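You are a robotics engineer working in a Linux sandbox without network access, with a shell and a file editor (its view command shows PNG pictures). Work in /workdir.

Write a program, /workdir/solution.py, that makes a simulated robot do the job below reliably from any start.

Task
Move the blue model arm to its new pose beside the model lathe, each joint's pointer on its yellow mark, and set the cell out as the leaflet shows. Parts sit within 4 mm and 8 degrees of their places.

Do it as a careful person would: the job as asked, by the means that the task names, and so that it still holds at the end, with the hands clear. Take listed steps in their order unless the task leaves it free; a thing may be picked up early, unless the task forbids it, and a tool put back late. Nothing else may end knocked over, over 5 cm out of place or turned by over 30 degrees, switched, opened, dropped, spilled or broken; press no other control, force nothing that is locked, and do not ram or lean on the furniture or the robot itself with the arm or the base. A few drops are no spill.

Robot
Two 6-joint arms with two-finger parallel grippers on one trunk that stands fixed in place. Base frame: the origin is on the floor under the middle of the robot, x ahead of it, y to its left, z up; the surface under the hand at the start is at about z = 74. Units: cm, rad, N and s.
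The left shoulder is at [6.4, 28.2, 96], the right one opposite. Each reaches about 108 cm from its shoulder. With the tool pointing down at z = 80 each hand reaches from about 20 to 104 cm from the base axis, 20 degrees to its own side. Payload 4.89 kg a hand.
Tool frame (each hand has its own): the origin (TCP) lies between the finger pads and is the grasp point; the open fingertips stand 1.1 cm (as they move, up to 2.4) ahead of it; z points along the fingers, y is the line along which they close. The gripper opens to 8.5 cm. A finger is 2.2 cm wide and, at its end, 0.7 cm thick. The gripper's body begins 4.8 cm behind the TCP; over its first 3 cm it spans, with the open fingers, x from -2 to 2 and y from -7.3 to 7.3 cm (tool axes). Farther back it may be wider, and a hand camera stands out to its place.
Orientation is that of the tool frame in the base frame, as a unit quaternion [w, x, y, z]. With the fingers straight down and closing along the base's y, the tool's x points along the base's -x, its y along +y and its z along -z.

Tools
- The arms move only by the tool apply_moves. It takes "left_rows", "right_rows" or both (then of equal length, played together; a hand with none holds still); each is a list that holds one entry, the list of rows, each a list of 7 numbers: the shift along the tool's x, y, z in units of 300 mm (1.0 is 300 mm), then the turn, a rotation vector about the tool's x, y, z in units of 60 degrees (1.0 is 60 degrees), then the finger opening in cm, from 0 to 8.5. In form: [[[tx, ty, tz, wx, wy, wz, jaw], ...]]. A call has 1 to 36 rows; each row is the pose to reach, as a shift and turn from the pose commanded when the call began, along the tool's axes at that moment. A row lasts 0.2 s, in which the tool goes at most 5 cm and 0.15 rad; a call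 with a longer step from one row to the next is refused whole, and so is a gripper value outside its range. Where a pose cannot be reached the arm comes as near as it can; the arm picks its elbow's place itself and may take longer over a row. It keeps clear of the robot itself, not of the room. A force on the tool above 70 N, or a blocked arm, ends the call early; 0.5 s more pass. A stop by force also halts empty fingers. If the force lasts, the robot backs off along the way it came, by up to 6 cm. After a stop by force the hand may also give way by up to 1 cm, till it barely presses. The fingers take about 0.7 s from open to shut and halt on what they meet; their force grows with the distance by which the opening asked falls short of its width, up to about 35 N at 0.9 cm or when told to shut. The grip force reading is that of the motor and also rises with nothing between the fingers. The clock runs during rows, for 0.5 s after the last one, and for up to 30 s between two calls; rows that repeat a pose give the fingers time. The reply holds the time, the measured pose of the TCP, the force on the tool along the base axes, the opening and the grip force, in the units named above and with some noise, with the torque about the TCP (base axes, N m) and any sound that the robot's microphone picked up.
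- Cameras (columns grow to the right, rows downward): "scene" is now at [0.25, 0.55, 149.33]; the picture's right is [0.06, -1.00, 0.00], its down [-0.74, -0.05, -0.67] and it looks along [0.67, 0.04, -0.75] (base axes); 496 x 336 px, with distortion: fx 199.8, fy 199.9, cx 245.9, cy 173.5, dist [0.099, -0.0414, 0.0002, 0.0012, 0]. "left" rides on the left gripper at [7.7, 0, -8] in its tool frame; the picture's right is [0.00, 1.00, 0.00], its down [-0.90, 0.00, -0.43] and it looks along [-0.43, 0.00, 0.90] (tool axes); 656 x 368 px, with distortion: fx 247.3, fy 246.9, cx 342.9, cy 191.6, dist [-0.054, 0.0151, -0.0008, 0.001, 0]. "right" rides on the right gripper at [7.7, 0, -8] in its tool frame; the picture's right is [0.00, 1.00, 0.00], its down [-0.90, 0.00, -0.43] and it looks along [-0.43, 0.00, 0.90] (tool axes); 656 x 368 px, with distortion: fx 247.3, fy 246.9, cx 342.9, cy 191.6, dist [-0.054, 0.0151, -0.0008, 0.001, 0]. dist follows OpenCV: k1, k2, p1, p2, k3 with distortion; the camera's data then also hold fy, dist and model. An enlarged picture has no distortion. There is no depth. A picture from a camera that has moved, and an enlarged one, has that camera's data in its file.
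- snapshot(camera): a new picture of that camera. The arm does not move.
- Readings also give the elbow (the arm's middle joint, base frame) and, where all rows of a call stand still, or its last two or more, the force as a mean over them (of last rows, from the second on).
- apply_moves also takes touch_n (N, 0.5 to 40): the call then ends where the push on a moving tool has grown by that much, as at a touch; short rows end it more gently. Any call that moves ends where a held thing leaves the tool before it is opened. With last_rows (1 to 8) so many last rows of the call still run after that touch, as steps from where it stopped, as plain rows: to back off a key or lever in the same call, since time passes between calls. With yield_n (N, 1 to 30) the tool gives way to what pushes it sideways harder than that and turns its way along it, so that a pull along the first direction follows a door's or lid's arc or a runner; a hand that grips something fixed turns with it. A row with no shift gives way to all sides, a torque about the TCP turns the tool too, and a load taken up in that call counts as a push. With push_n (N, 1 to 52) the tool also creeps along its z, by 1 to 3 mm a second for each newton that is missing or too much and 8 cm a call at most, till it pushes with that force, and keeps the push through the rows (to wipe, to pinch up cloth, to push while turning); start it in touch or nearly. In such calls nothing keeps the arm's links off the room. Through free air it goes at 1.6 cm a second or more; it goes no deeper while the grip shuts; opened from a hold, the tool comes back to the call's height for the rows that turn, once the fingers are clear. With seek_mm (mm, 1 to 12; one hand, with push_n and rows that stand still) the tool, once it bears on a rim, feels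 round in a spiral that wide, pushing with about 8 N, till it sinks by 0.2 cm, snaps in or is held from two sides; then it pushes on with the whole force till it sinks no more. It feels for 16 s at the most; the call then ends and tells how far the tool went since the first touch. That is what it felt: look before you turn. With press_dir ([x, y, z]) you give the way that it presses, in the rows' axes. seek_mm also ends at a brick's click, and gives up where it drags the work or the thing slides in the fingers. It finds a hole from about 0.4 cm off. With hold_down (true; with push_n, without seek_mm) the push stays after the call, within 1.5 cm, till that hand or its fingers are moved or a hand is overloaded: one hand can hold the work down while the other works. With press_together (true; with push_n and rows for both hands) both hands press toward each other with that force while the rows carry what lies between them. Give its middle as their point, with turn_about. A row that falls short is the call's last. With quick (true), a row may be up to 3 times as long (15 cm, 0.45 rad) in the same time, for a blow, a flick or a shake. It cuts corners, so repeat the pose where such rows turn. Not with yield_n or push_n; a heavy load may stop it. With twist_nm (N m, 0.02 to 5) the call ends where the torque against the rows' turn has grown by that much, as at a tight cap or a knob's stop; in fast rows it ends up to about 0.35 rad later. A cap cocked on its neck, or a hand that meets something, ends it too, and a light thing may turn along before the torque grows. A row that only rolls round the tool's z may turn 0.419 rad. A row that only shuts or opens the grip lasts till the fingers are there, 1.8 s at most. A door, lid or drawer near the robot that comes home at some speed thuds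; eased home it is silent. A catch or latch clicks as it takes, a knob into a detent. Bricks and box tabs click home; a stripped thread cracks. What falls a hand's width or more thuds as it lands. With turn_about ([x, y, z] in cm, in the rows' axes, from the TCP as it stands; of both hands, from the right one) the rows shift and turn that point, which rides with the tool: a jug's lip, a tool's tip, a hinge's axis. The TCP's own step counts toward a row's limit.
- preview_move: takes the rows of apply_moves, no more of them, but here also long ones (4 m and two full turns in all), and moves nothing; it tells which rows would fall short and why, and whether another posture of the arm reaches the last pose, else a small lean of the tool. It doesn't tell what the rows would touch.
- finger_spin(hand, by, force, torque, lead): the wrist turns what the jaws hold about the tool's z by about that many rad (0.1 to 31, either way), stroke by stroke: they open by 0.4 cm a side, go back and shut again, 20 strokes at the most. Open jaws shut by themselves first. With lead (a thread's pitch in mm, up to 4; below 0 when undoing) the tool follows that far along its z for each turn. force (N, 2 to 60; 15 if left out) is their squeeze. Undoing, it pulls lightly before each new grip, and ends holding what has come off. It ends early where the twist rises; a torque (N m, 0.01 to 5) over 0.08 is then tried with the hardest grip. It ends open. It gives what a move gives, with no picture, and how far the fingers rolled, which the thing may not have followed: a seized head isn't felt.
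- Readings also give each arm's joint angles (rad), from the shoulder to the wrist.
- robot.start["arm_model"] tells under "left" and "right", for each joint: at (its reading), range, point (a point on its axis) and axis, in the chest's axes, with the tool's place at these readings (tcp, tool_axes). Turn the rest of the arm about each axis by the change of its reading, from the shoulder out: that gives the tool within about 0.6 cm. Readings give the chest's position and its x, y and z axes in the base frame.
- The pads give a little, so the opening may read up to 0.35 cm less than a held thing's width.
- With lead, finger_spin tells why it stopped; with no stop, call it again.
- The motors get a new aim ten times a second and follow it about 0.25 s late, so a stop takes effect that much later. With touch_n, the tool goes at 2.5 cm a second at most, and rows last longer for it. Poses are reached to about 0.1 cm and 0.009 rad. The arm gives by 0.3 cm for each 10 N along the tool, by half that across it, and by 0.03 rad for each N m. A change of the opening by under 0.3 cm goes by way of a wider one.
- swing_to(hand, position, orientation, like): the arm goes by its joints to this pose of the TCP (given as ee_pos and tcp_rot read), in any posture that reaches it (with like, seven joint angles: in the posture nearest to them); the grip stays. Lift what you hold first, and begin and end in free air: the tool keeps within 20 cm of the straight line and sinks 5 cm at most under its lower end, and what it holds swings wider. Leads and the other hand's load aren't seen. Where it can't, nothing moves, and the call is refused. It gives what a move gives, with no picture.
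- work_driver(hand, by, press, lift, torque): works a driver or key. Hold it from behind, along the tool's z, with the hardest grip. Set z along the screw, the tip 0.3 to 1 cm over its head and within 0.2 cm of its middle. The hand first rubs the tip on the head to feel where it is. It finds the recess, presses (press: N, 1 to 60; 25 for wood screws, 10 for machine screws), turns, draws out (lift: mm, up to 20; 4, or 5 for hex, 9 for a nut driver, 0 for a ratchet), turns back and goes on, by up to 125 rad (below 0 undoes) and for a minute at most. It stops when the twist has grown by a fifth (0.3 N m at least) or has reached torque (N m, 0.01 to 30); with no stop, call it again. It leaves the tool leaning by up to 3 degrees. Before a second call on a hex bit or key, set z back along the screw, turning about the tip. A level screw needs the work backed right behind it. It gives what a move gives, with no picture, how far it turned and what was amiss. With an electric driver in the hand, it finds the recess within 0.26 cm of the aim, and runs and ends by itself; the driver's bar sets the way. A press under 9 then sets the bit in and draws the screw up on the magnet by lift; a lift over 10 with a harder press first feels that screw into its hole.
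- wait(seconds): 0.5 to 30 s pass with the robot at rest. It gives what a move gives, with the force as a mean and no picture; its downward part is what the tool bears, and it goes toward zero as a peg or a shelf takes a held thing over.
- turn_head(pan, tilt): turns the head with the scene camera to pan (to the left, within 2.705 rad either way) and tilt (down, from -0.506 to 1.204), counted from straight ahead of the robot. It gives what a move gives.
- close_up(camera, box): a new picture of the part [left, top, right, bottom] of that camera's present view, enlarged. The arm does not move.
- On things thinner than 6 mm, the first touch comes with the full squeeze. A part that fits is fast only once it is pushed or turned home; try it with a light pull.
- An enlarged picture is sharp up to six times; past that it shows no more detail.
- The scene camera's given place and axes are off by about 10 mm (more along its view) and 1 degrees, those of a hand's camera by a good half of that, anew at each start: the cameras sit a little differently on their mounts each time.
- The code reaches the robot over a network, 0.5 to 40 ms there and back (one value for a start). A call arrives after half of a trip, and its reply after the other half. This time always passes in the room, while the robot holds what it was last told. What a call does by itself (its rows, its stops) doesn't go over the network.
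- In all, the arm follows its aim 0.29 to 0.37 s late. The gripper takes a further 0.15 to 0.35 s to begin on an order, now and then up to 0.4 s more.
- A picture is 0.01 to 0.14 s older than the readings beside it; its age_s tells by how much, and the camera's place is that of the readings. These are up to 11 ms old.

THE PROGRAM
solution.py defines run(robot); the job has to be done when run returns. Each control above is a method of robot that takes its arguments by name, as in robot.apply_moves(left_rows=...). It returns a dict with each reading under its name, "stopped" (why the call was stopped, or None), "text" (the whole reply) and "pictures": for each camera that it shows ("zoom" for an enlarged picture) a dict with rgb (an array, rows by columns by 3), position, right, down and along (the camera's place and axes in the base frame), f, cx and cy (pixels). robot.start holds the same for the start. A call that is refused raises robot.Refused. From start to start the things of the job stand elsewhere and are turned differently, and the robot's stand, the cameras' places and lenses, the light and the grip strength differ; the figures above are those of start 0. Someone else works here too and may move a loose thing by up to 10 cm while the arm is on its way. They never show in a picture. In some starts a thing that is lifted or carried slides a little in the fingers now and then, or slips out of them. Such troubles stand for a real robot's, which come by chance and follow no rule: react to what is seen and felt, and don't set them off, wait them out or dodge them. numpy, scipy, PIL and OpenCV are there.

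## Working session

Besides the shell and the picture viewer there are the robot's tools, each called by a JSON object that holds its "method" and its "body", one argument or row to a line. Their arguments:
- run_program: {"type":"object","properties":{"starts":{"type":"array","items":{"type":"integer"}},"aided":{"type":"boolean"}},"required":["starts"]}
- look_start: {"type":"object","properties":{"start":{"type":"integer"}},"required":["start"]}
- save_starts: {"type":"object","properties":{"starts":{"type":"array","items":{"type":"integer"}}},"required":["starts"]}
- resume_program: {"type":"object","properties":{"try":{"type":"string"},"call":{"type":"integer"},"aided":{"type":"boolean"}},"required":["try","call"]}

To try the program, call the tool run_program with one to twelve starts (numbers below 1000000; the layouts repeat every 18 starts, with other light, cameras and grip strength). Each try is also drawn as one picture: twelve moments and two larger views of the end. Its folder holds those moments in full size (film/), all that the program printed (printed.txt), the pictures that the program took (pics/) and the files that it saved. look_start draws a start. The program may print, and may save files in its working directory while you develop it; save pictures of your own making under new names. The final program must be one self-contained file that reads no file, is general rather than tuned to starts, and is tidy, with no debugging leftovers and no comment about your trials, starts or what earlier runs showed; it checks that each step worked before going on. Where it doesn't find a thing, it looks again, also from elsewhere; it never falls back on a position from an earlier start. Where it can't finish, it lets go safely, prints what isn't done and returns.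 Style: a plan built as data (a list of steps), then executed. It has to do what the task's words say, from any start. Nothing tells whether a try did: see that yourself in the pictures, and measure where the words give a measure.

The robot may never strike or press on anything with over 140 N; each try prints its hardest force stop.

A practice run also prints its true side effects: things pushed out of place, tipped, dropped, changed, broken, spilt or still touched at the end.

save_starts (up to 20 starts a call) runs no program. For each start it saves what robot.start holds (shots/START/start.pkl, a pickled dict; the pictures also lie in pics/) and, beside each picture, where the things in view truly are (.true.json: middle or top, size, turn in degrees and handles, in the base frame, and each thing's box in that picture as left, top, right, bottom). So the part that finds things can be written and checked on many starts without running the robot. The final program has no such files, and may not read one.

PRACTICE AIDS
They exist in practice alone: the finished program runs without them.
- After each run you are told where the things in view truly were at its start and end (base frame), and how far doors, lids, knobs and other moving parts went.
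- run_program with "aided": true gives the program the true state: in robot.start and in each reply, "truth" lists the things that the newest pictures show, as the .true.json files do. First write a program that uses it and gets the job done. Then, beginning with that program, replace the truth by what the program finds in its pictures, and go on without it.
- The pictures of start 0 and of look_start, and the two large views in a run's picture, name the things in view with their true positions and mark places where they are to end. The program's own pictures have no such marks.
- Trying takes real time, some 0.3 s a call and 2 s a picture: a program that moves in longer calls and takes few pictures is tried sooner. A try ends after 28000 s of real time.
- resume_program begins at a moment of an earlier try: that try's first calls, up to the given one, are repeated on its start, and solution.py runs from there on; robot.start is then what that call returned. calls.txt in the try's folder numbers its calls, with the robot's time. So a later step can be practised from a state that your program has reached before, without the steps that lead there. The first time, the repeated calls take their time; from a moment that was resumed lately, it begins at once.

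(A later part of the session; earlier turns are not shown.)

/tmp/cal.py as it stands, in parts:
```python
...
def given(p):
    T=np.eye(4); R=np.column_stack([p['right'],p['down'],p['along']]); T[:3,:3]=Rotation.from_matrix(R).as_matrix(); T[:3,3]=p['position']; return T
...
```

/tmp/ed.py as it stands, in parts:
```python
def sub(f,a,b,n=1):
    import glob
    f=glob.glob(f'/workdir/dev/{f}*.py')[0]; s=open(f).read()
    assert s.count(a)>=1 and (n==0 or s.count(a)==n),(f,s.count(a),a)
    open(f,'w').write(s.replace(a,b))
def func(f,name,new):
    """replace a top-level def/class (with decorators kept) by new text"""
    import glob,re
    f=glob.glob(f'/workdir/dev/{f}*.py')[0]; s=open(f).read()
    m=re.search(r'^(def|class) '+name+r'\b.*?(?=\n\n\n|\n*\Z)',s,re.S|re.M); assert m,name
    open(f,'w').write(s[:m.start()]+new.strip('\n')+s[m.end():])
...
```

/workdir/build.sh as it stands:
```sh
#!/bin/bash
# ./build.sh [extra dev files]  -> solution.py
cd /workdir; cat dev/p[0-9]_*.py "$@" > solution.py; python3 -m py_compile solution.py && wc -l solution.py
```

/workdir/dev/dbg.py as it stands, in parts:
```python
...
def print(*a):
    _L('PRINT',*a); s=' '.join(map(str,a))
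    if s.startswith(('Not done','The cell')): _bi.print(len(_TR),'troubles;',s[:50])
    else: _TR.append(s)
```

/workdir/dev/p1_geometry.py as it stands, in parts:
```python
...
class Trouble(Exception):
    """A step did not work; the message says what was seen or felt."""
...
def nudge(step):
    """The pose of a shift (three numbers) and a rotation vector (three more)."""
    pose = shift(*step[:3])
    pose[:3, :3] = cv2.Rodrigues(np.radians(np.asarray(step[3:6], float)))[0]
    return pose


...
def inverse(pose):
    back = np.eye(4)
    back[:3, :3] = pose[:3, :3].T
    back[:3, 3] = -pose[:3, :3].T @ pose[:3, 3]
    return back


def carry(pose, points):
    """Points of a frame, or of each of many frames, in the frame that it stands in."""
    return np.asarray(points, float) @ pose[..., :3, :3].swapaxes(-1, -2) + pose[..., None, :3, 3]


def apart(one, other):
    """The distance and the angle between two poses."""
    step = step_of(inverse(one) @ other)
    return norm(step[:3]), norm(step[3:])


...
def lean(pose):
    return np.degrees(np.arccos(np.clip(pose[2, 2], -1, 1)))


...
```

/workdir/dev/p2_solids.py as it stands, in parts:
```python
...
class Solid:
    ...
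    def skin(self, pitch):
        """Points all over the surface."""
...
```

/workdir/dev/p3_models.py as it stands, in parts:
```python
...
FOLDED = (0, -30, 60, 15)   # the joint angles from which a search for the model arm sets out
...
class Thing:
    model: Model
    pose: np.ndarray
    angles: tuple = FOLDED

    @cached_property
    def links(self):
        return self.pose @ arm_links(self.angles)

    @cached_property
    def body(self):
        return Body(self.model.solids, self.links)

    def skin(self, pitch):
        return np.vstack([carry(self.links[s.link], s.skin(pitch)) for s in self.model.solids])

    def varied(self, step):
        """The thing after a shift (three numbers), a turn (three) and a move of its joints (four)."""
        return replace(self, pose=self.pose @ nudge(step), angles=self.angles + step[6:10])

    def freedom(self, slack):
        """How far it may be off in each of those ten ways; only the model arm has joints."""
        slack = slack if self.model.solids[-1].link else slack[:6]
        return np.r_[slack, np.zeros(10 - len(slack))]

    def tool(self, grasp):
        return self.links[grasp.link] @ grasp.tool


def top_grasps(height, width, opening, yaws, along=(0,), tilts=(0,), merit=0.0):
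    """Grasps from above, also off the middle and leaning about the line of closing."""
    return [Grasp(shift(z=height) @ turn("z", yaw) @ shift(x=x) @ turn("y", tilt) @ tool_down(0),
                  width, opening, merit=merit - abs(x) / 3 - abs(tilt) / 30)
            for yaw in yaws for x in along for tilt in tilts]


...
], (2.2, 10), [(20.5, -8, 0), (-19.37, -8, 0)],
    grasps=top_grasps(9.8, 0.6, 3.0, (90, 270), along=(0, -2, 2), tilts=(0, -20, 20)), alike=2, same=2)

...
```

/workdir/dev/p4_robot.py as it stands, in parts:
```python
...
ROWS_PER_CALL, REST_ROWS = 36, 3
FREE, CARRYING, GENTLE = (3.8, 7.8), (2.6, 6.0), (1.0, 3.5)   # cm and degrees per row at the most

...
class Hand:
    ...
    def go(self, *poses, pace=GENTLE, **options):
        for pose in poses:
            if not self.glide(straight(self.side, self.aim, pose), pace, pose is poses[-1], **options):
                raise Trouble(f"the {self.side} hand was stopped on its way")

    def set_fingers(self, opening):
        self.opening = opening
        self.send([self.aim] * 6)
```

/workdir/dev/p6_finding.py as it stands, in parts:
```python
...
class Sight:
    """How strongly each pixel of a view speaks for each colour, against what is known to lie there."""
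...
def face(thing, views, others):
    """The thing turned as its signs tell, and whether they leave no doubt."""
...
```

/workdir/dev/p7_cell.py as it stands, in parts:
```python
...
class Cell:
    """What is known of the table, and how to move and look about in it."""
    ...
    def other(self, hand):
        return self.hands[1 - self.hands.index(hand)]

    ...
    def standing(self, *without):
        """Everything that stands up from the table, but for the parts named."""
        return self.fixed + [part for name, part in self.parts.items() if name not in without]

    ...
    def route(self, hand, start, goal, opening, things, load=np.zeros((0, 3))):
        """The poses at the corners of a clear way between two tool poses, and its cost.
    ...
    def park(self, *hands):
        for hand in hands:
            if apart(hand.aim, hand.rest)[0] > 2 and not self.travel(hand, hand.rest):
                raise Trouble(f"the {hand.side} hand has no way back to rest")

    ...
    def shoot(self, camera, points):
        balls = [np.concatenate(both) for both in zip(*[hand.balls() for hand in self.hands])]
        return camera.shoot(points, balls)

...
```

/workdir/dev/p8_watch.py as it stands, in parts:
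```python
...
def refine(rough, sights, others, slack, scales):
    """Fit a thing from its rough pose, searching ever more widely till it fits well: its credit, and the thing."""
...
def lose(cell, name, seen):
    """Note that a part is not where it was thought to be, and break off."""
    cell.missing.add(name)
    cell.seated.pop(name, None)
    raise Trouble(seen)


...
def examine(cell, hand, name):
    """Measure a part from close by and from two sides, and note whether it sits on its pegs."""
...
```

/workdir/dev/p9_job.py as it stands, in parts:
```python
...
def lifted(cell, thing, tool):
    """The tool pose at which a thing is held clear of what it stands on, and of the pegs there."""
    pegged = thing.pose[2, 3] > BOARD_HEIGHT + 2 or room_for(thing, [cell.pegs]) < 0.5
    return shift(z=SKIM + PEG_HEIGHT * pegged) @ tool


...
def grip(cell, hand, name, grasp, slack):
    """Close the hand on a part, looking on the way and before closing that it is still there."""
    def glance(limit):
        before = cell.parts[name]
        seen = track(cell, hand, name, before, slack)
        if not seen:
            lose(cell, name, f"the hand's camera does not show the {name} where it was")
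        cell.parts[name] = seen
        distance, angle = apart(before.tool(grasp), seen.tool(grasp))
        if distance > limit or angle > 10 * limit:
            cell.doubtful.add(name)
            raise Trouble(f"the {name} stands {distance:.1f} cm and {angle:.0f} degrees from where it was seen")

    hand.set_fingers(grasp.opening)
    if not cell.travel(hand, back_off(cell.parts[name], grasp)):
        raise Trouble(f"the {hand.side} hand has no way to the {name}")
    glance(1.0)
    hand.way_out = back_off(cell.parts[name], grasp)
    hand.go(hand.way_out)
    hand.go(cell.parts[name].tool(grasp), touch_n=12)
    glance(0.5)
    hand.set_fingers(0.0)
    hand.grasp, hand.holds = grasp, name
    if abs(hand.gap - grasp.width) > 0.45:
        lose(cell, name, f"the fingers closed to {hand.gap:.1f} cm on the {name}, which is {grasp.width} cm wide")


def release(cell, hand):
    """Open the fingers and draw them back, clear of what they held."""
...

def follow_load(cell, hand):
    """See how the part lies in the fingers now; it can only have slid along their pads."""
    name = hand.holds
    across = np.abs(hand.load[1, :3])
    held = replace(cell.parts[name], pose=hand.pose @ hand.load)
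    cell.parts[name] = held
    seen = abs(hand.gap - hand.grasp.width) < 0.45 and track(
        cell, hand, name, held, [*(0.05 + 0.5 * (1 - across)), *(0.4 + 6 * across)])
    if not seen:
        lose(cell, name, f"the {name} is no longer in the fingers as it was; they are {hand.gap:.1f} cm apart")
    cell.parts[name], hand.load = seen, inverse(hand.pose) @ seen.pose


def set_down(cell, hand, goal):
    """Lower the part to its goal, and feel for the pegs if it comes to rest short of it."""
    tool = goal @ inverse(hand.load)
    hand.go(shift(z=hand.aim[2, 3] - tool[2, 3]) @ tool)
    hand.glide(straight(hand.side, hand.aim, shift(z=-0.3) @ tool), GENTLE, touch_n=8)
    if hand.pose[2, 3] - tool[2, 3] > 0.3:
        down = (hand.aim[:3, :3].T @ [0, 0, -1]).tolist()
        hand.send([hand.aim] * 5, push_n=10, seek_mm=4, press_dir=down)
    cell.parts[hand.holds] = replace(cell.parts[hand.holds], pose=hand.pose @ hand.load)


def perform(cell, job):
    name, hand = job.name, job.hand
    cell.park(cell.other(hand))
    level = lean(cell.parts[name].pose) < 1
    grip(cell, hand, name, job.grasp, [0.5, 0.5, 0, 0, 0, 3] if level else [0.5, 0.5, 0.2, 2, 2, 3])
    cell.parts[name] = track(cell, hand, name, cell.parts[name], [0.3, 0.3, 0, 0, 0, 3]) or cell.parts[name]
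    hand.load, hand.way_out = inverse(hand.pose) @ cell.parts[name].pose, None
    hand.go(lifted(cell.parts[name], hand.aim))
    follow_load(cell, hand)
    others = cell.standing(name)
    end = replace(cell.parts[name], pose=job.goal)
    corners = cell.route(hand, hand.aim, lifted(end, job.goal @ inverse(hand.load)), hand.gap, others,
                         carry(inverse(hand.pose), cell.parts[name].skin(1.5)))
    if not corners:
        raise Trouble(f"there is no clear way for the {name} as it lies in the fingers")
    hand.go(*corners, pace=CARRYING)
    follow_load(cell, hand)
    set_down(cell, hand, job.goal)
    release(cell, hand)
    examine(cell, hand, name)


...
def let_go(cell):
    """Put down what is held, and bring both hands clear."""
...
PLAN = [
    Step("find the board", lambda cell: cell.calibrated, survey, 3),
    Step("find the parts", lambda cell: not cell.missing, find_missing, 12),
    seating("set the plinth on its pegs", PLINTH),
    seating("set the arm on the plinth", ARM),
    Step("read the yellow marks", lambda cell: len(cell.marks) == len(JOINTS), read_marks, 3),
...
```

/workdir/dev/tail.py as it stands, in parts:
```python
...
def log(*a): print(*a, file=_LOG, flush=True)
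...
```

```bash
cd /workdir; cat dev/p8*.py; cat dev/dbg.py dev/tail.py dev/resume.py dev/lg.sh dev/load.py dev/ed.py
```

```text
# ---------------------------------------------------------------- keeping track of the parts

ANY_WAY = [1, 1, 0.5, 5, 5, 5, 0, 5, 5, 8]      # how far a rough pose may be off, as fit takes it
UPRIGHT = [1, 1, 0, 0, 0, 5, 0, 3, 3, 5]
SURE = 0.75     # the part of its edges that leaves no doubt of a thing
ALL_SIDES = (0, 60, -60, 30, -30, 90, -90, 130, -130, 180)


def tour(cell):
    """Pictures of the whole table from all three cameras; each tour takes them from other sides."""
    skew = (0, 25, -25)[cell.surveys % 3]
    cell.surveys += 1
    views = []
    for hand in cell.hands:
        outward = SIDES[hand.side]
        cell.park(cell.other(hand))
        middle, side = cell.patch([-22, 22], [-15, 9]), cell.patch([-21 * outward, -55 * outward], [-18, 24], 5)
        sights = [(middle, 0, 52, 42), (middle, -90, 68, 40), (middle, -140, 78, 38), (side, -90, 70, 48),
                  (side, 0, 75, 50), (side, 90, 70, 48), (middle, 90, 68, 40)]
        views += [cell.look(hand, points, outward * azimuth + skew, elevation, distance)
                  for points, azimuth, elevation, distance in sights]
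    cell.park(*cell.hands)
    views += [cell.shoot(cell.scene, cell.patch(xs, [-19, 22], 8)) for xs in ([-60, -15], [-24, 24], [15, 60])]
    return [view for view in views if view]


def survey(cell):
    """Find the board, learn from it how the cameras sit and see colours, and find the parts."""
    view = cell.shoot(cell.scene, grid([40, 100], [-45, 45], [BOARD_HEIGHT]))
    cell.set_board(spot_board(view))
    cell.set_board(fit(cell.ground[0], [view], cell.fixed, [5, 5, 0, 0, 0, 5], [3, 1.5, 0.8])[0].pose)
    cell.parts = {"unseen": Thing(Model("unseen", [box("grey", 130, (-22, 50), (0, TALLEST - 1))]), cell.board)}
    views = tour(cell)
    cell.parts = {}
    cameras = [cell.scene, *cell.cameras.values()]
    for reaches, ink in (([4, 2.5, 1.5, 0.8, 0.5], False), ([0.5, 0.3, 0.2, 0.15], True)):
        board, counts = fit(cell.ground[0], views, cell.fixed, [5, 5, 0, 0, 0, 3], reaches, cameras, ink)
        cell.set_board(board.pose)
    blank = carry(cell.board, grid(spread(-21, 21, 1), spread(-14, 2, 1), [0]))
    for camera in cameras:
        own = [view for view in views if view.camera is camera]
        if support(counts[[view in own for view in views]]) < 0.35:
            raise Trouble(f"the {camera.name} camera does not show the board's printed outlines where they belong")
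        camera.white = np.median(np.vstack([sample(view.tone, view.pixels(blank)[None])[0][view.shows(blank, cell.fixed)]
                                            for view in own]), 0)
    cell.calibrated = True
    search_table(cell, views)


def levelled(cell, thing):
    """The thing standing upright on the surface under its middle."""
    x, y, z = cell.on_board(thing.pose)[:3, 3]
    level = min([-1.2, 0, *[place[2] for place in thing.model.places]], key=lambda level: abs(level - z))
    return replace(thing, pose=shift(*thing.pose[:2, 3], BOARD_HEIGHT + level) @ turn("z", heading(thing.pose)))


def credit(thing, counts, sights):
    """The support that a thing's edges give it, or zero unless its edges and colours together bear it out."""
    odds, area = likeness(thing, sights, thing.links[None])[:, 0]
    enough = 0.0 if support(counts) > SURE else 0.6 * area
    return support(counts) if support(counts) > 0.4 and odds > enough else 0.0


def refine(rough, sights, others, slack, scales):
    """Fit a thing from its rough pose, searching ever more widely till it fits well: its credit, and the thing."""
    best = (0.0, None)
    for scale, reaches in [(0, [0.2, 0.12]), *[(scale, [0.5, 0.3, 0.2, 0.12]) for scale in scales]]:
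        thing = polish(rough, sights, scale * np.array(slack)) if scale else rough
        thing, counts = fit(thing, [sight.view for sight in sights], others, slack, reaches)
        worth = credit(thing, counts, sights)
        if worth > best[0] + 0.03:
            best = (worth, thing)
        if best[0] > SURE:
            break
    return best


def measure(cell, name, rough, views):
    """Fit a part to the views and note it; tell how well they bear it out, and whether they show its front."""
    others = cell.standing(name)
    sights = [Sight(view, cell.ground, others) for view in views]
    worth, thing = refine(levelled(cell, rough), sights, others, UPRIGHT, [0])
    if worth < SURE:
        more, free = refine(rough, sights, others, ANY_WAY, [0, 0.8, 2.4])
        if more > worth + 0.03:
            worth, thing = more, free
            if (np.array(apart(levelled(cell, free).pose, free.pose)) < (0.3, 2.5)).all():
                thing = fit(levelled(cell, free), views, others, UPRIGHT, [0.3, 0.2, 0.12])[0]
    if not worth:
        return 0.0, False
    cell.parts[name], plain = face(thing, views, others)
    return worth, plain


def detect(cell, name, views, tiles):
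    """Look for a part on some tiles of spots, and note it if it is there."""
    sights = [Sight(view, cell.ground, cell.standing(name)) for view in views]
    sought = cell.parts.get(name, Thing(PARTS[name], cell.board))
    rough = max((sweep(sought, sights, spots) for spots in tiles), key=lambda result: result[0])[1]
    if rough:
        worth, plain = measure(cell, name, polish(rough, sights, 0.8 * np.array(ANY_WAY)), views)
        if worth:
            cell.missing.discard(name)
            (cell.doubtful.discard if plain and worth > 0.55 else cell.doubtful.add)(name)


def search_table(cell, views):
    tiles = [cell.spots(x + spread(0, 26, 1.5), y + spread(0, 26, 1.5)) for x, y in grid(range(-65, 65, 26), [-22, 4])]
    for name in PARTS:
        if name in cell.missing:
            detect(cell, name, views, tiles)


def find_missing(cell):
    """Look for each missing part round where it was last seen, and then all over the table."""
    for name in PARTS:
        if name in cell.missing and name in cell.parts:
            x, y, _ = cell.on_board(cell.parts[name].pose)[:3, 3]
            hand = cell.nearer(cell.parts[name].pose[:3, 3])
            cell.park(cell.other(hand))
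            region = cell.patch([x - 15, x + 15], [y - 15, y + 15], 8)
            views = cell.look_round(hand, region, ALL_SIDES, 65, 44, [], 3)
            detect(cell, name, views, [cell.spots(x + spread(-15, 15, 1.2), y + spread(-15, 15, 1.2))])
    if cell.missing:
        search_table(cell, tour(cell))
    if cell.missing:
        raise Trouble("no picture shows the " + " or the ".join(sorted(cell.missing)))


def lose(cell, name, seen):
    """Note that a part is not where it was thought to be, and break off."""
    cell.missing.add(name)
    cell.seated.pop(name, None)
    raise Trouble(seen)


def review(cell):
    """With the hands out of the way, see that each loose part still stands where it did."""
    cell.park(*cell.hands)
    view = cell.shoot(cell.scene, np.vstack([part.skin(5) for part in cell.parts.values()]))
    for name, part in cell.parts.items():
        odds, area = likeness(part, [Sight(view, cell.ground, cell.standing(name))], part.links[None])[:, 0]
        if name not in cell.seated and area > 10 and odds < 0.3 * area:
            lose(cell, name, f"the {name} is no longer where it stood")


def examine(cell, hand, name):
    """Measure a part from close by and from two sides, and note whether it sits on its pegs."""
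    part, others = cell.parts[name], cell.standing(name)
    sides = ALL_SIDES
    if part.model is ARM:
        across = heading(cell.on_board(part.links[1]))
        sides = sorted(wrap(across + np.array([0, 25, -25, 45, -45, 180, 155, 205, 135, 225])),
                       key=lambda side: abs(side) / 4 + 90 - abs(90 - abs(wrap(side - across))))
    views = cell.look_round(hand, part.skin(2), sides, 40, 16 + 1.2 * part.body.radius, others)
    worth, plain = measure(cell, name, part, views) if views else (0.0, False)
    if not worth:
        lose(cell, name, f"a close look does not show the {name} where it should be")
    if plain:
        cell.doubtful.discard(name)
    part = cell.parts[name]
    stands = cell.on_board(part.pose)
    cell.seated.pop(name, None)
    for place, way in itertools.product(part.model.places, same_ways(part.model)):
        distance, angle = apart(shift(*place) @ way, stands)
        if distance < 0.3 and angle < (8 if part.model is ARM else 4) and lean(stands) < 2:
            cell.seated[name] = place
    if part.model is ARM and name in cell.seated:
        cell.parts[name] = part.varied(np.array([0, 0, 0, 0, 0, -1, 1, 0, 0, 0]) * heading(stands))


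def same_ways(model):
    return [turn("z", 360 * k / model.same) for k in range(model.same)]


def track(cell, hand, name, thing, slack):
    """A part as the hand's camera shows it from where the hand is, or None if it is not near the pose given."""
    view, others = cell.shoot(cell.cameras[hand], thing.skin(2)), cell.standing(name)
    return view and refine(thing, [Sight(view, cell.ground, others)], others, slack, [0, 1])[1]

# ================= dev hooks (not part of the final program)
import functools as _ft, pickle as _pk, base64 as _b64, time as _tm
_TN={'model plinth':PLINTH,'model station':STATION,'model drilling machine':DRILL,'model magazine':MAGAZINE,'model fence':FENCE,'blue model arm':ARM}
_DEPTH=[0]; _CELL=[None]; _CK={}
def _f(x): return np.array2string(np.asarray(x,float),precision=2,suppress_small=True,separator=' ',max_line_width=300)
def _L(*a): log(f"{SPY.n:4d} t{_CELL[0].link.readings.get('clock',0):6.1f} c{_tm.process_time():5.0f} "+'  '*_DEPTH[0],*a)
def _err(t):
    L=_CELL[0].link.readings.get('truth')
    if not L: return ''
    J={u['name']:u['now'] for u in L if 'now' in u}; best=None
    for u in L:
        if _TN.get(u['name']) is t.model:
            P=shift(*u['centre'][:2],u['foot_top_z'][0])@turn('z',u['yaw'])
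            for k in range(t.model.same):
                e=np.r_[(t.pose-P)[:3,3],wrap(heading(t.pose)-u['yaw']-360*k/t.model.same)]
                if best is None or norm(e[:3])+abs(e[3])/100<norm(best[0][:3])+abs(best[0][3])/100: best=(e,u['tilt'])
    if best is None: return 'no truth'
    s=f"ERR {_f(best[0])} true tilt {best[1]}"
    if t.model is ARM: s+=' trueJ '+_f([J.get('model '+k,np.nan) for k in ('turret','upper arm','forearm','wrist')])
    return s
def _th(t):
    if t is None: return 'None'
    p=_CELL[0].on_board(t.pose)
    return f"{t.model.name} {_f(p[:3,3])} yaw {heading(p):.1f} lean {lean(p):.1f} "+(_f(t.angles) if t.model is ARM else '')+' '+_err(t)
def _short(a):
    if isinstance(a,Hand): return a.side
    if isinstance(a,Model): return a.name
    if isinstance(a,(str,int,float,tuple)): return str(a)
    if isinstance(a,Carry): return f"[{a.name} {a.hand.side} g{PARTS[a.name].grasps.index(a.grasp)} to {_f(_CELL[0].on_board(a.goal)[:3,3])} {heading(_CELL[0].on_board(a.goal)):.0f} cost {a.cost:.1f}]"
    if isinstance(a,list) and a and isinstance(a[0],int): return str(a)
    return ''
def _hook(name,after=None,quiet=False):
    f=globals()[name]
    @_ft.wraps(f)
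    def g(*a,**k):
        if not quiet: _L('>',name,*[s for s in map(_short,a) if s])
        _DEPTH[0]+=1
        try: r=f(*a,**k)
        except Trouble as t:
            _L('TROUBLE in',name,t) if not getattr(t,'said',0) else None; t.said=1; raise
        finally: _DEPTH[0]-=1
        if after: _L('<',name,after(r,*a,**k))
        return r
    globals()[name]=g
    for s in PLAN:
        if s.act is f: s.act=g
_hook('survey',lambda r,c:''.join('\n      '+n+' '+_th(t) for n,t in c.parts.items())+f'\n      board {_f(c.board[:3,3])} {heading(c.board):.2f} missing {c.missing} doubtful {c.doubtful}')
_hook('credit',lambda r,t,counts,s:f"{r>0} sup {support(counts):.2f} n {counts[:,0].sum():.0f} fill {_f(likeness(t,s,t.links[None])[:,0])}",True)
_hook('examine',lambda r,c,h,n,*a:_th(c.parts[n])+f' seated {c.seated.get(n)} doubtful {n in c.doubtful}')
_hook('track',lambda r,*a:_th(r),True)
_hook('next_carry',lambda r,*a:_short(r),True)
_hook('grip',lambda r,c,h,*a:f'gap {h.gap:.2f}')
_hook('read_dial',lambda r,a,j,*b:f'{j} {r}',True)
_hook('joint_path',lambda r,*a:_f(r).replace('\n','') if r else None,True)
_hook('best_lead',lambda r,c,h,G,p:G.index(r) if r else None,True)
_hook('set_down',lambda r,c,h,g:f'off goal {_f(step_of(inverse(g)@c.parts[h.holds].pose))}')
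for _n in 'find_missing review release perform set_out let_go read_marks steady_base turn_joints lead free_base check_all follow_load'.split(): _hook(_n)
_send=Hand.send
def _send2(s,poses,**o):
    r=_send(s,poses,**o); R=s.link.readings
    heard=[l.strip() for l in R['text'].splitlines() if 'heard' in l]
    if o or not r or heard or norm(s.force)>6 or s.holds:
        _L('send',s.side,len(poses),{k:v for k,v in o.items() if k!='press_dir'},r,'miss',_f((s.pose-poses[-1])[:3,3]),f'{apart(s.pose,poses[-1])[1]:.1f}','F',_f(s.force),f'gap {s.gap:.2f}',R['stopped'] or '',*heard)
    return r
Hand.send=_send2
_ALLG=[g for m in (PLINTH,ARM,STATION,DRILL,MAGAZINE,FENCE) for g in m.grasps]+BASE_GRASPS+FOREARM_GRASPS+HAND_GRASPS
def _save(c):
    d={k:(v.copy() if hasattr(v,'copy') else v) for k,v in vars(c).items() if k not in('link','hands','scene','cameras','ground','fixed','pegs','parts')}
    d['parts']={n:(t.pose,t.angles) for n,t in c.parts.items()}
    d['cams']=[{k:v for k,v in vars(m).items() if k not in('link','hand')} for m in (c.scene,*c.cameras.values())]
    d['hands']=[{**{k:v for k,v in vars(h).items() if k!='link'},'grasp':_ALLG.index(h.grasp) if h.grasp in _ALLG else None} for h in c.hands]
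    _CK[SPY.n]=d; _pk.dump(_CK,open('ck.pkl','wb'))
_init=Cell.__init__
def _init2(c,robot):
    _CELL[0]=c
    if 'RESUME' not in globals(): return _init(c,robot)
    d=_pk.loads(_b64.b64decode(RESUME))
    robot.start=dict(robot.start); robot.start['pictures']={n:dict(f=1,cx=1,cy=1,rgb=np.zeros((2,2,3)),position=[0,0,0],right=[1,0,0],down=[0,1,0],along=[0,0,1]) for n in('scene','left','right')}
    _init(c,robot)
    for m,v in zip((c.scene,*c.cameras.values()),d.pop('cams')): vars(m).update(v)
    for h,v in zip(c.hands,d.pop('hands')): vars(h).update(v); h.grasp=None if v['grasp'] is None else _ALLG[v['grasp']]
    c.parts={n:Thing(PARTS[n],*v) for n,v in d.pop('parts').items()}
    vars(c).update(d); c.set_board(c.board)
Cell.__init__=_init2
class _Stop(BaseException): pass
for _s in PLAN:
    def _act(c,f=_s.act,s=_s):
        if c.calibrated: _save(c)
        if globals().get('STOP_AT') and STOP_AT in s.aim: raise _Stop
        _L('=== STEP',s.aim); f(c)
    _s.act=_act
_run0=run
def run(robot):
    try: _run0(robot)
    except _Stop: pass
import builtins as _bi
_TR=[]
def print(*a):
    _L('PRINT',*a); s=' '.join(map(str,a))
    if s.startswith(('Not done','The cell')): _bi.print(len(_TR),'troubles;',s[:50])
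    else: _TR.append(s)

# ================= dev harness (not part of the final program)
import pickle as _pickle, time as _time, traceback as _tb
_LOG = open("log.txt", "w"); _REC = open("rec.pkl", "wb"); _T0 = _time.time()
def log(*a): print(*a, file=_LOG, flush=True)
class _Spy:
    def __init__(s, robot):
        s._r = robot; s.start = robot.start; s.Refused = robot.Refused; s.n = 0; s.truth = {}
        _pickle.dump(("start", {}, dict(robot.start)), _REC)
    def __getattr__(s, name):
        f = getattr(s._r, name)
        def call(**kw):
            r = f(**kw); s.n += 1; _pickle.dump((name, kw, dict(r)), _REC); _REC.flush()
            return r
        return call
_run = run
def run(robot):
    np.set_printoptions(suppress=True, linewidth=220, precision=2)
    spy = _Spy(robot); globals()["SPY"] = spy
    try: _run(spy)
    except Exception:
        log(_tb.format_exc()); raise
    finally: log("real", round(_time.time() - _T0), "cpu", round(_time.process_time()))
# python3 dev/resume.py RUN CALL [STOP_AT]  -> /tmp/res.py (put first among the extras)
import sys,pickle,base64,glob
ck=pickle.load(open(glob.glob(f'/workdir/runs/{sys.argv[1]}/ck.pkl')[0],'rb'))
if len(sys.argv)<3: print(list(ck)); sys.exit()
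open('/tmp/res.py','w').write(f"\nRESUME={base64.b64encode(pickle.dumps(ck[int(sys.argv[2])]))!r}\n"+(f"STOP_AT={sys.argv[3]!r}\n" if len(sys.argv)>3 else ''))
#!/bin/bash
# lg.sh RUN from to : compact log
awk -v a=${2:-0} -v b=${3:-99999} '$1+0>=a && $1+0<=b' /workdir/runs/$1/log.txt | sed -E 's/ t *[0-9.]+ c *[0-9]+ +/ /; s/  +/ /g; s/ true tilt 0//; s/; the commanded pos.*//; s/stopped in row/row/; s/< credit/bo/' | cut -c1-${W:-200}
import glob,sys,os,pickle,json,time
for _f in sorted(glob.glob('/workdir/dev/p[0-9]_*.py')): exec(compile(open(_f).read(),_f,'exec'),globals())
np.set_printoptions(suppress=True,linewidth=220,precision=3)
def mont(ims,cols,sc=1.0,out='/tmp/m.png'):
    h=max(i.shape[0] for i in ims)+2; w=max(i.shape[1] for i in ims)+2; o=[]
    for im in ims:
        c=np.zeros((h,w,3),np.uint8); c[:im.shape[0],:im.shape[1]]=im
        o.append(cv2.resize(c,None,fx=sc,fy=sc,interpolation=cv2.INTER_AREA if sc<1 else cv2.INTER_CUBIC) if sc!=1 else c)
    while len(o)%cols: o.append(o[0]*0)
    cv2.imwrite(out,np.vstack([np.hstack(o[i:i+cols]) for i in range(0,len(o),cols)]))
def records(run):
    out=[]
    with open(glob.glob(f'/workdir/runs/{run}/rec.pkl')[0],'rb') as f:
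        while True:
            try: out.append(pickle.load(f))
            except EOFError: return out
def zooms(run): return [(i,k['camera'],r) for i,(n,k,r) in enumerate(records(run)) if n=='close_up']
def upright(p):
    im=p['rgb'][...,::-1].copy(); return im[::-1,::-1].copy() if p['down'][2]>0.05 else im
def text(im,s,y=14): cv2.putText(im,str(s),(3,y),0,0.5,(0,255,0),1); return im
class Fake:
    Refused=RuntimeError
    def __init__(s,start): s.start=start
def rebuild(run):
    """cell and views (with .n = call number, .truth) from a record"""
    rec=records(run); cell=Cell(Fake(rec[0][2])); cams={c.name:c for c in [cell.scene,*cell.cameras.values()]}; views=[]
    for i,(n,k,r) in enumerate(rec):
        cell.link.readings.update(r)
        if n=='close_up':
            v=View(cams[k['camera']],r['pictures']['zoom'],[np.concatenate(b) for b in zip(*[h.balls() for h in cell.hands])])
            v.n=i; v.truth=r.get('truth'); v.rgb=r['pictures']['zoom']['rgb']; v.tools={h.side:h.pose for h in cell.hands}; views.append(v)
    return cell,views
def draw(v,things,others=(),ink=False,S=1.0,col=(0,255,0)):
    im=cv2.resize(v.rgb[...,::-1],None,fx=S,fy=S,interpolation=cv2.INTER_CUBIC)
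    for t in things:
        m,l=visible_marks(t,v,[o for o in others if o is not t],ink)
        if len(m):
            for u in (v.pixels(carry(t.links[l],m)[:,0])+.5)*S-.5: im[int(round(u[1])),int(round(u[0]))]=col
    if v.given[2,1]>0.05: im=im[::-1,::-1].copy()
    return text(im,f'{getattr(v,"n","")} {v.camera.name}')
NAMES={'model plinth':PLINTH,'model station':STATION,'model drilling machine':DRILL,'model magazine':MAGAZINE,'model fence':FENCE,'blue model arm':ARM}
def truths(lists):
    seen={}; joints={}
    for L in lists:
        for t in L or []:
            if t['name'] in NAMES: seen[(t['name'],round(t['centre'][0]/3),round(t['centre'][1]/3)) if t['name']=='model fence' else t['name']]=t
            elif 'now' in t: joints[t['name']]=t['now']
    out=[]
    for t in seen.values():
        m=NAMES[t['name']]; T=shift(*t['centre'][:2],t['foot_top_z'][0])@turn('z',t['yaw'])
        if t['tilt']>3: T=shift(*t['centre'])@turn('y',-t['tilt'])@turn('z',t['yaw'])@shift(z=-t['size'][2]/2)
        out.append(Thing(m,T,np.array([joints.get('model '+k,d) for k,d in zip(('turret','upper arm','forearm','wrist'),(0,-30,60,15))]) if m is ARM else (0,0,0,0)))
    return out
def calibrated(run):
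    cell,views=rebuild(run); f=f'/tmp/cal_{run}.pkl'; cams=[cell.scene,*cell.cameras.values()]
    if not os.path.exists(f):
        cell.set_board(spot_board(views[0])); b,c=fit(cell.ground[0],views[:1],cell.fixed,[5,5,0,0,0,5],[3,1.5,.8]); cell.set_board(b.pose)
        b,c=fit(b,views[:18],cell.fixed,[5,5,0,0,0,3],[4,2.5,1.5,.8,.5],cams); cell.set_board(b.pose)
        b,c=fit(b,views[:18],cell.fixed,[5,5,0,0,0,3],[.5,.3,.2,.15],cams,True)
        pickle.dump((b.pose,[c.mount for c in cams]),open(f,'wb'))
    b,ms=pickle.load(open(f,'rb')); cell.set_board(b)
    for c,m in zip(cams,ms): c.mount=m
    return cell,views
RUNS=[os.path.basename(p) for p in sorted(glob.glob('/workdir/runs/01[23]_*'))]
def whiten(cell,views):
    pts=carry(cell.board,grid(spread(-21,21,1),spread(-14,2,1),[0]))
    for c in [cell.scene,*cell.cameras.values()]:
        c.white=np.median(np.vstack([sample(v.tone,v.pixels(pts)[None])[0][v.shows(pts,cell.fixed)] for v in views if v.camera is c]),0)
def spots(cell,xs,ys):
    g=grid(xs,ys,[-1.2]); g[(np.abs(g[:,0])<22)&(np.abs(g[:,1])<15),2]=0
    g=carry(cell.board,g); ok=np.ones(len(g),bool)
    for t in cell.fixed: ok&=~t.body.hides(g[0]+[0,0,1e4],g+[0,0,.5],1.0)
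    return g[ok]
def err(t,T):
    best=None
    for u in T:
        if u.model is t.model:
            for k in range(t.model.same):
                s=step_of(inverse(u.pose@turn('z',360*k/t.model.same))@t.pose); s[:2]=(t.pose-u.pose)[:2,3]
                if best is None or norm(s[:3])+abs(s[5])/100<norm(best[:3])+abs(best[5])/100: best=np.r_[s,(np.array(t.angles)-u.angles)]
    return best if t.model is ARM or best is None else best[:6]
class _Cam:
    def __init__(s,name,mount): s.hand=None; s.name=name; s.mount=mount; s.white=np.zeros(3)
def oldviews(run,names):
    cams={'left':_Cam('left',nudge([-.445,-.135,-1.462,.056,.585,.279])),'right':_Cam('right',nudge([-.112,.227,-1.17,.086,.351,-.42]))}; out=[]
    for p in pickle.load(open(glob.glob(f'/workdir/runs/{run}*/pics.pkl')[0],'rb')):
        if p['name'] in names:
            v=View(cams[p['hand']],p,(np.array([[0,0,-999.]]),np.array([1.]))); v.rgb=p['rgb']; v.n=p['name']; out.append(v)
    return out
def layout(k):
    st=pickle.load(open(f'/workdir/shots/{k}/start.pkl','rb')); cell=Cell(Fake(st))
    L=[json.load(open(f))['things'] for f in glob.glob(f'/workdir/shots/{k}/pics/*.true.json')]; T=truths(L)
    p=st['pictures']['scene']; v=View(cell.scene,p,None); cell.set_board(spot_board(v)); v.balls=[np.concatenate(b) for b in zip(*[h.balls() for h in cell.hands])]; b=cell.board; cell.rough=b
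    cell.set_board(shift(59+5*round((b[0,3]+2*(k==15)-59)/5),5*round(b[1,3]/5),75.2)@turn('z',-90))
    for t in T:
        n=[n for n in PARTS if PARTS[n] is t.model and n not in cell.parts][0]; cell.parts[n]=replace(t,angles=np.array(FOLDED,float))
    for h in cell.hands: put(cell,h,shift(34,SIDES[h.side]*47,110)@tool_down(0))
    return cell
def put(cell,h,pose):
    q=Rotation.from_matrix(pose[:3,:3]).as_quat(); cell.link.readings[h.side+'_tcp_rot']=[q[3],*q[:3]]; cell.link.readings[h.side+'_ee_pos']=pose[:3,3].tolist(); h.aim=pose
_ALLG=[g for m in (PLINTH,ARM,STATION,DRILL,MAGAZINE,FENCE) for g in m.grasps]+BASE_GRASPS+FOREARM_GRASPS+HAND_GRASPS
def restore(run,n):
    """cell as it was at checkpoint n (nearest at or before), readings of call n, and all views"""
    ck=pickle.load(open(glob.glob(f'/workdir/runs/{run}/ck.pkl')[0],'rb')); d=ck[max(k for k in ck if k<=n)]; rec=records(run)
    st=dict(rec[0][2]); st['pictures']={n:dict(f=1,cx=1,cy=1,rgb=np.zeros((2,2,3)),position=[0,0,0],right=[1,0,0],down=[0,1,0],along=[0,0,1]) for n in('scene','left','right')}
    c=Cell(Fake(st)); cams={m.name:m for m in (c.scene,*c.cameras.values())}
    for m,v in zip(cams.values(),d.pop('cams')): vars(m).update(v)
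    for h,v in zip(c.hands,d.pop('hands')): vars(h).update(v); h.grasp=None if v['grasp'] is None else _ALLG[v['grasp']]
    c.parts={n:Thing(PARTS[n],*v) for n,v in d.pop('parts').items()}; vars(c).update(d); c.set_board(c.board)
    views={}
    for i,(nm,k,r) in enumerate(rec):
        c.link.readings.update(r)
        if i==n: keep=dict(c.link.readings)
        if nm=='close_up':
            v=View(cams[k['camera']],r['pictures']['zoom'],[np.concatenate(b) for b in zip(*[h.balls() for h in c.hands])])
            v.n=i; v.truth=r.get('truth'); v.rgb=r['pictures']['zoom']['rgb']; v.tools={h.side:h.pose for h in c.hands}; views[i]=v
    c.link.readings=keep
    if n not in ck:
        for h in c.hands: h.aim=h.pose
    return c,views
def rectify(v,T,o,u,w,ur,wr,S=60):
    """plane through o (frame T) spanned by u (right), w (up); ticks each cm"""
    us=np.arange(ur[0],ur[1],1/S); ws=np.arange(wr[1],wr[0],-1/S)
    P=np.array(o,float)+us[None,:,None]*np.array(u)+ws[:,None,None]*np.array(w)
    im=sample(v.rgb[...,::-1].copy(),v.pixels(carry(T,P.reshape(-1,3))).reshape(len(ws),len(us),2))
    im=(255*(im/255.)**0.6).astype(np.uint8)
    for a in np.arange(np.ceil(ur[0]),ur[1],1):
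        for b in np.arange(np.ceil(wr[0]),wr[1],1): cv2.circle(im,(int((a-ur[0])*S),int((wr[1]-b)*S)),2 if a==0 or b==0 else 1,(0,0,255) if a==0 or b==0 else (0,255,0),-1)
    return im
def sub(f,a,b,n=1):
    import glob
    f=glob.glob(f'/workdir/dev/{f}*.py')[0]; s=open(f).read()
    assert s.count(a)>=1 and (n==0 or s.count(a)==n),(f,s.count(a),a)
    open(f,'w').write(s.replace(a,b))
def func(f,name,new):
    """replace a top-level def/class (with decorators kept) by new text"""
    import glob,re
    f=glob.glob(f'/workdir/dev/{f}*.py')[0]; s=open(f).read()
    m=re.search(r'^(def|class) '+name+r'\b.*?(?=\n\n\n|\n*\Z)',s,re.S|re.M); assert m,name
    open(f,'w').write(s[:m.start()]+new.strip('\n')+s[m.end():])
def meth(f,name,new):
    import glob,re
    f=glob.glob(f'/workdir/dev/{f}*.py')[0]; s=open(f).read()
    m=re.search(r'^    def '+name+r'\b.*?(?=\n\n    def |\n\n    @|\n\n    # --|\n\n\n|\n*\Z)',s,re.S|re.M); assert m,name
    open(f,'w').write(s[:m.start()]+new.strip('\n')+s[m.end():])
```

```bash
cd /workdir; cat > /tmp/e1.py <<'EOF'
exec(open('/workdir/dev/ed.py').read())
sub('p3',"""    angles: tuple = FOLDED

    @cached""","""    angles: tuple = FOLDED
    pivot: np.ndarray = field(default_factory=shift)    # the frame on it along and about which it is varied

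    @cached""")
sub('p3',"""        return replace(self, pose=self.pose @ nudge(step), angles=self.angles + step[6:10])""",
"""        return replace(self, pose=self.pose @ self.pivot @ nudge(step) @ inverse(self.pivot),
                       angles=self.angles + step[6:10])""")
sub('p3',"top_grasps(9.8, 0.6, 3.0","top_grasps(9.2, 0.6, 3.0")
sub('p4',"(2.6, 6.0)","(2.2, 6.0)")
func('p8','track','''
def track(cell, cameras, name, thing, slack):
    """A part as the cameras show it from where they are, or None if it is not near the pose given."""
    views, others = [cell.shoot(camera, thing.skin(2)) for camera in cameras], cell.standing(name)
    sights = [Sight(view, cell.ground, others) for view in views if view]
    return refine(thing, sights, others, slack, [0, 1, 2.5])[1] if sights else None
''')
sub('p9',"seen = track(cell, hand, name, before, slack)","seen = track(cell, [cell.cameras[hand]], name, before, slack)")
func('p9','follow_load','''
def follow_load(cell, hand):
    """See how the part lies in the fingers now, and tell whether it has slid; it can do so only along their pads."""
    name, before = hand.holds, hand.load
    cell.parts[name] = replace(cell.parts[name], pose=hand.pose @ before)
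    seen = abs(hand.gap - hand.grasp.width) < 0.45 and track(
        cell, [cell.scene, *cell.cameras.values()], name, replace(cell.parts[name], pivot=inverse(before)),
        [0.4, 0.05, 0.6, 0.4, 5, 0.6])
    if not seen:
        lose(cell, name, f"the {name} is no longer in the fingers as it was; they are {hand.gap:.1f} cm apart")
    cell.parts[name], hand.load = replace(cell.parts[name], pose=seen.pose), inverse(hand.pose) @ seen.pose
    return (np.array(apart(before, hand.load)) > (0.3, 2.0)).any()


def carry_over(cell, hand, goal):
    """Take the part to just over its goal, seeing after each leg of the way how it lies in the fingers."""
    for _ in range(5):
        part = cell.parts[hand.holds]
        over = lifted(cell, replace(part, pose=goal), goal @ inverse(hand.load))
        corners, _ = cell.route(hand, hand.aim, over, hand.gap, cell.standing(hand.holds),
                                carry(inverse(hand.pose), part.skin(1.5)))
        if not corners:
            raise Trouble(f"there is no clear way for the {hand.holds} as it lies in the fingers")
        for corner in corners:
            hand.go(corner, pace=CARRYING)
            if follow_load(cell, hand):
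                break
        else:
            return
    raise Trouble(f"the {hand.holds} keeps sliding in the fingers")
''')
func('p9','perform','''
def perform(cell, job):
    name, hand = job.name, job.hand
    cell.tried[hand, job.grasp] += 1
    cell.park(cell.other(hand))
    level = lean(cell.parts[name].pose) < 1
    grip(cell, hand, name, job.grasp, [0.5, 0.5, 0, 0, 0, 3] if level else [0.5, 0.5, 0.2, 2, 2, 3])
    part = track(cell, [cell.cameras[hand]], name, cell.parts[name], [0.3, 0.3, 0, 0, 0, 3]) or cell.parts[name]
    cell.parts[name], hand.load, hand.way_out = part, inverse(hand.pose) @ part.pose, None
    hand.go(lifted(cell, part, hand.aim))
    follow_load(cell, hand)
    carry_over(cell, hand, job.goal)
    set_down(cell, hand, job.goal)
    release(cell, hand)
    examine(cell, hand, name)
''')
sub('p9',"""    hand.set_fingers(grasp.opening)
    if not cell.travel""","""    cell.checked = False
    hand.set_fingers(grasp.opening)
    if not cell.travel""")
func('p9','run','''
def attempt(cell, aim, act):
    try:
        act(cell)
    except Trouble as trouble:
        print(f"{aim}: {trouble}")
        return False
    return True


def stand_clear(cell):
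    let_go(cell)
    cell.park(*cell.hands)


def run(robot):
    cell = Cell(robot)
    goes = Counter()
    while (step := next((step for step in PLAN if not step.done(cell)), None)) and goes[step] < step.goes:
        goes[step] += 1
        if not attempt(cell, step.aim, step.act):
            any(attempt(cell, "let go", let_go) for _ in range(3))
    if step:
        any(attempt(cell, "stand clear", stand_clear) for _ in range(3))
        print("Not done:", "; ".join(later.aim for later in PLAN[PLAN.index(step):]))
    else:
        print("The cell is set out.")
''')
sub('p8',"""    cell.parts[name], plain = face(thing, views, others)
""","""    cell.parts[name], plain = (thing, True) if name in cell.seated else face(thing, views, others)
""")
EOF
python3 /tmp/e1.py; cat > dev/sm.sh <<'EOF'
#!/bin/bash
# sm.sh RUNGLOB : troubles per run
for d in /workdir/runs/$1; do echo "## $(basename $d) $(tail -1 $d/log.txt | cut -c1-60)"; grep -E 'PRINT|Error|stopped in|heard: [^c]' $d/log.txt | sed -E 's/ t *[0-9.]+ c *[0-9]+ +/ /; s/  +/ /g; s/; the commanded pos.*//; s/stopped in row/row/; s/PRINT //' | grep -vE "touch_n': 8\}" | cut -c1-${W:-170} | head -${N:-8}; done
EOF
chmod +x dev/sm.sh; sed -i "s/follow_load'.split()/follow_load carry_over'.split()/" dev/dbg.py; ./build.sh dev/dbg.py dev/tail.py; df -h /workdir | tail -1; du -sh runs
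```

```text
1940 solution.py
/dev/vda        252G  2.6G   79G   4% /
1.2G	runs
```

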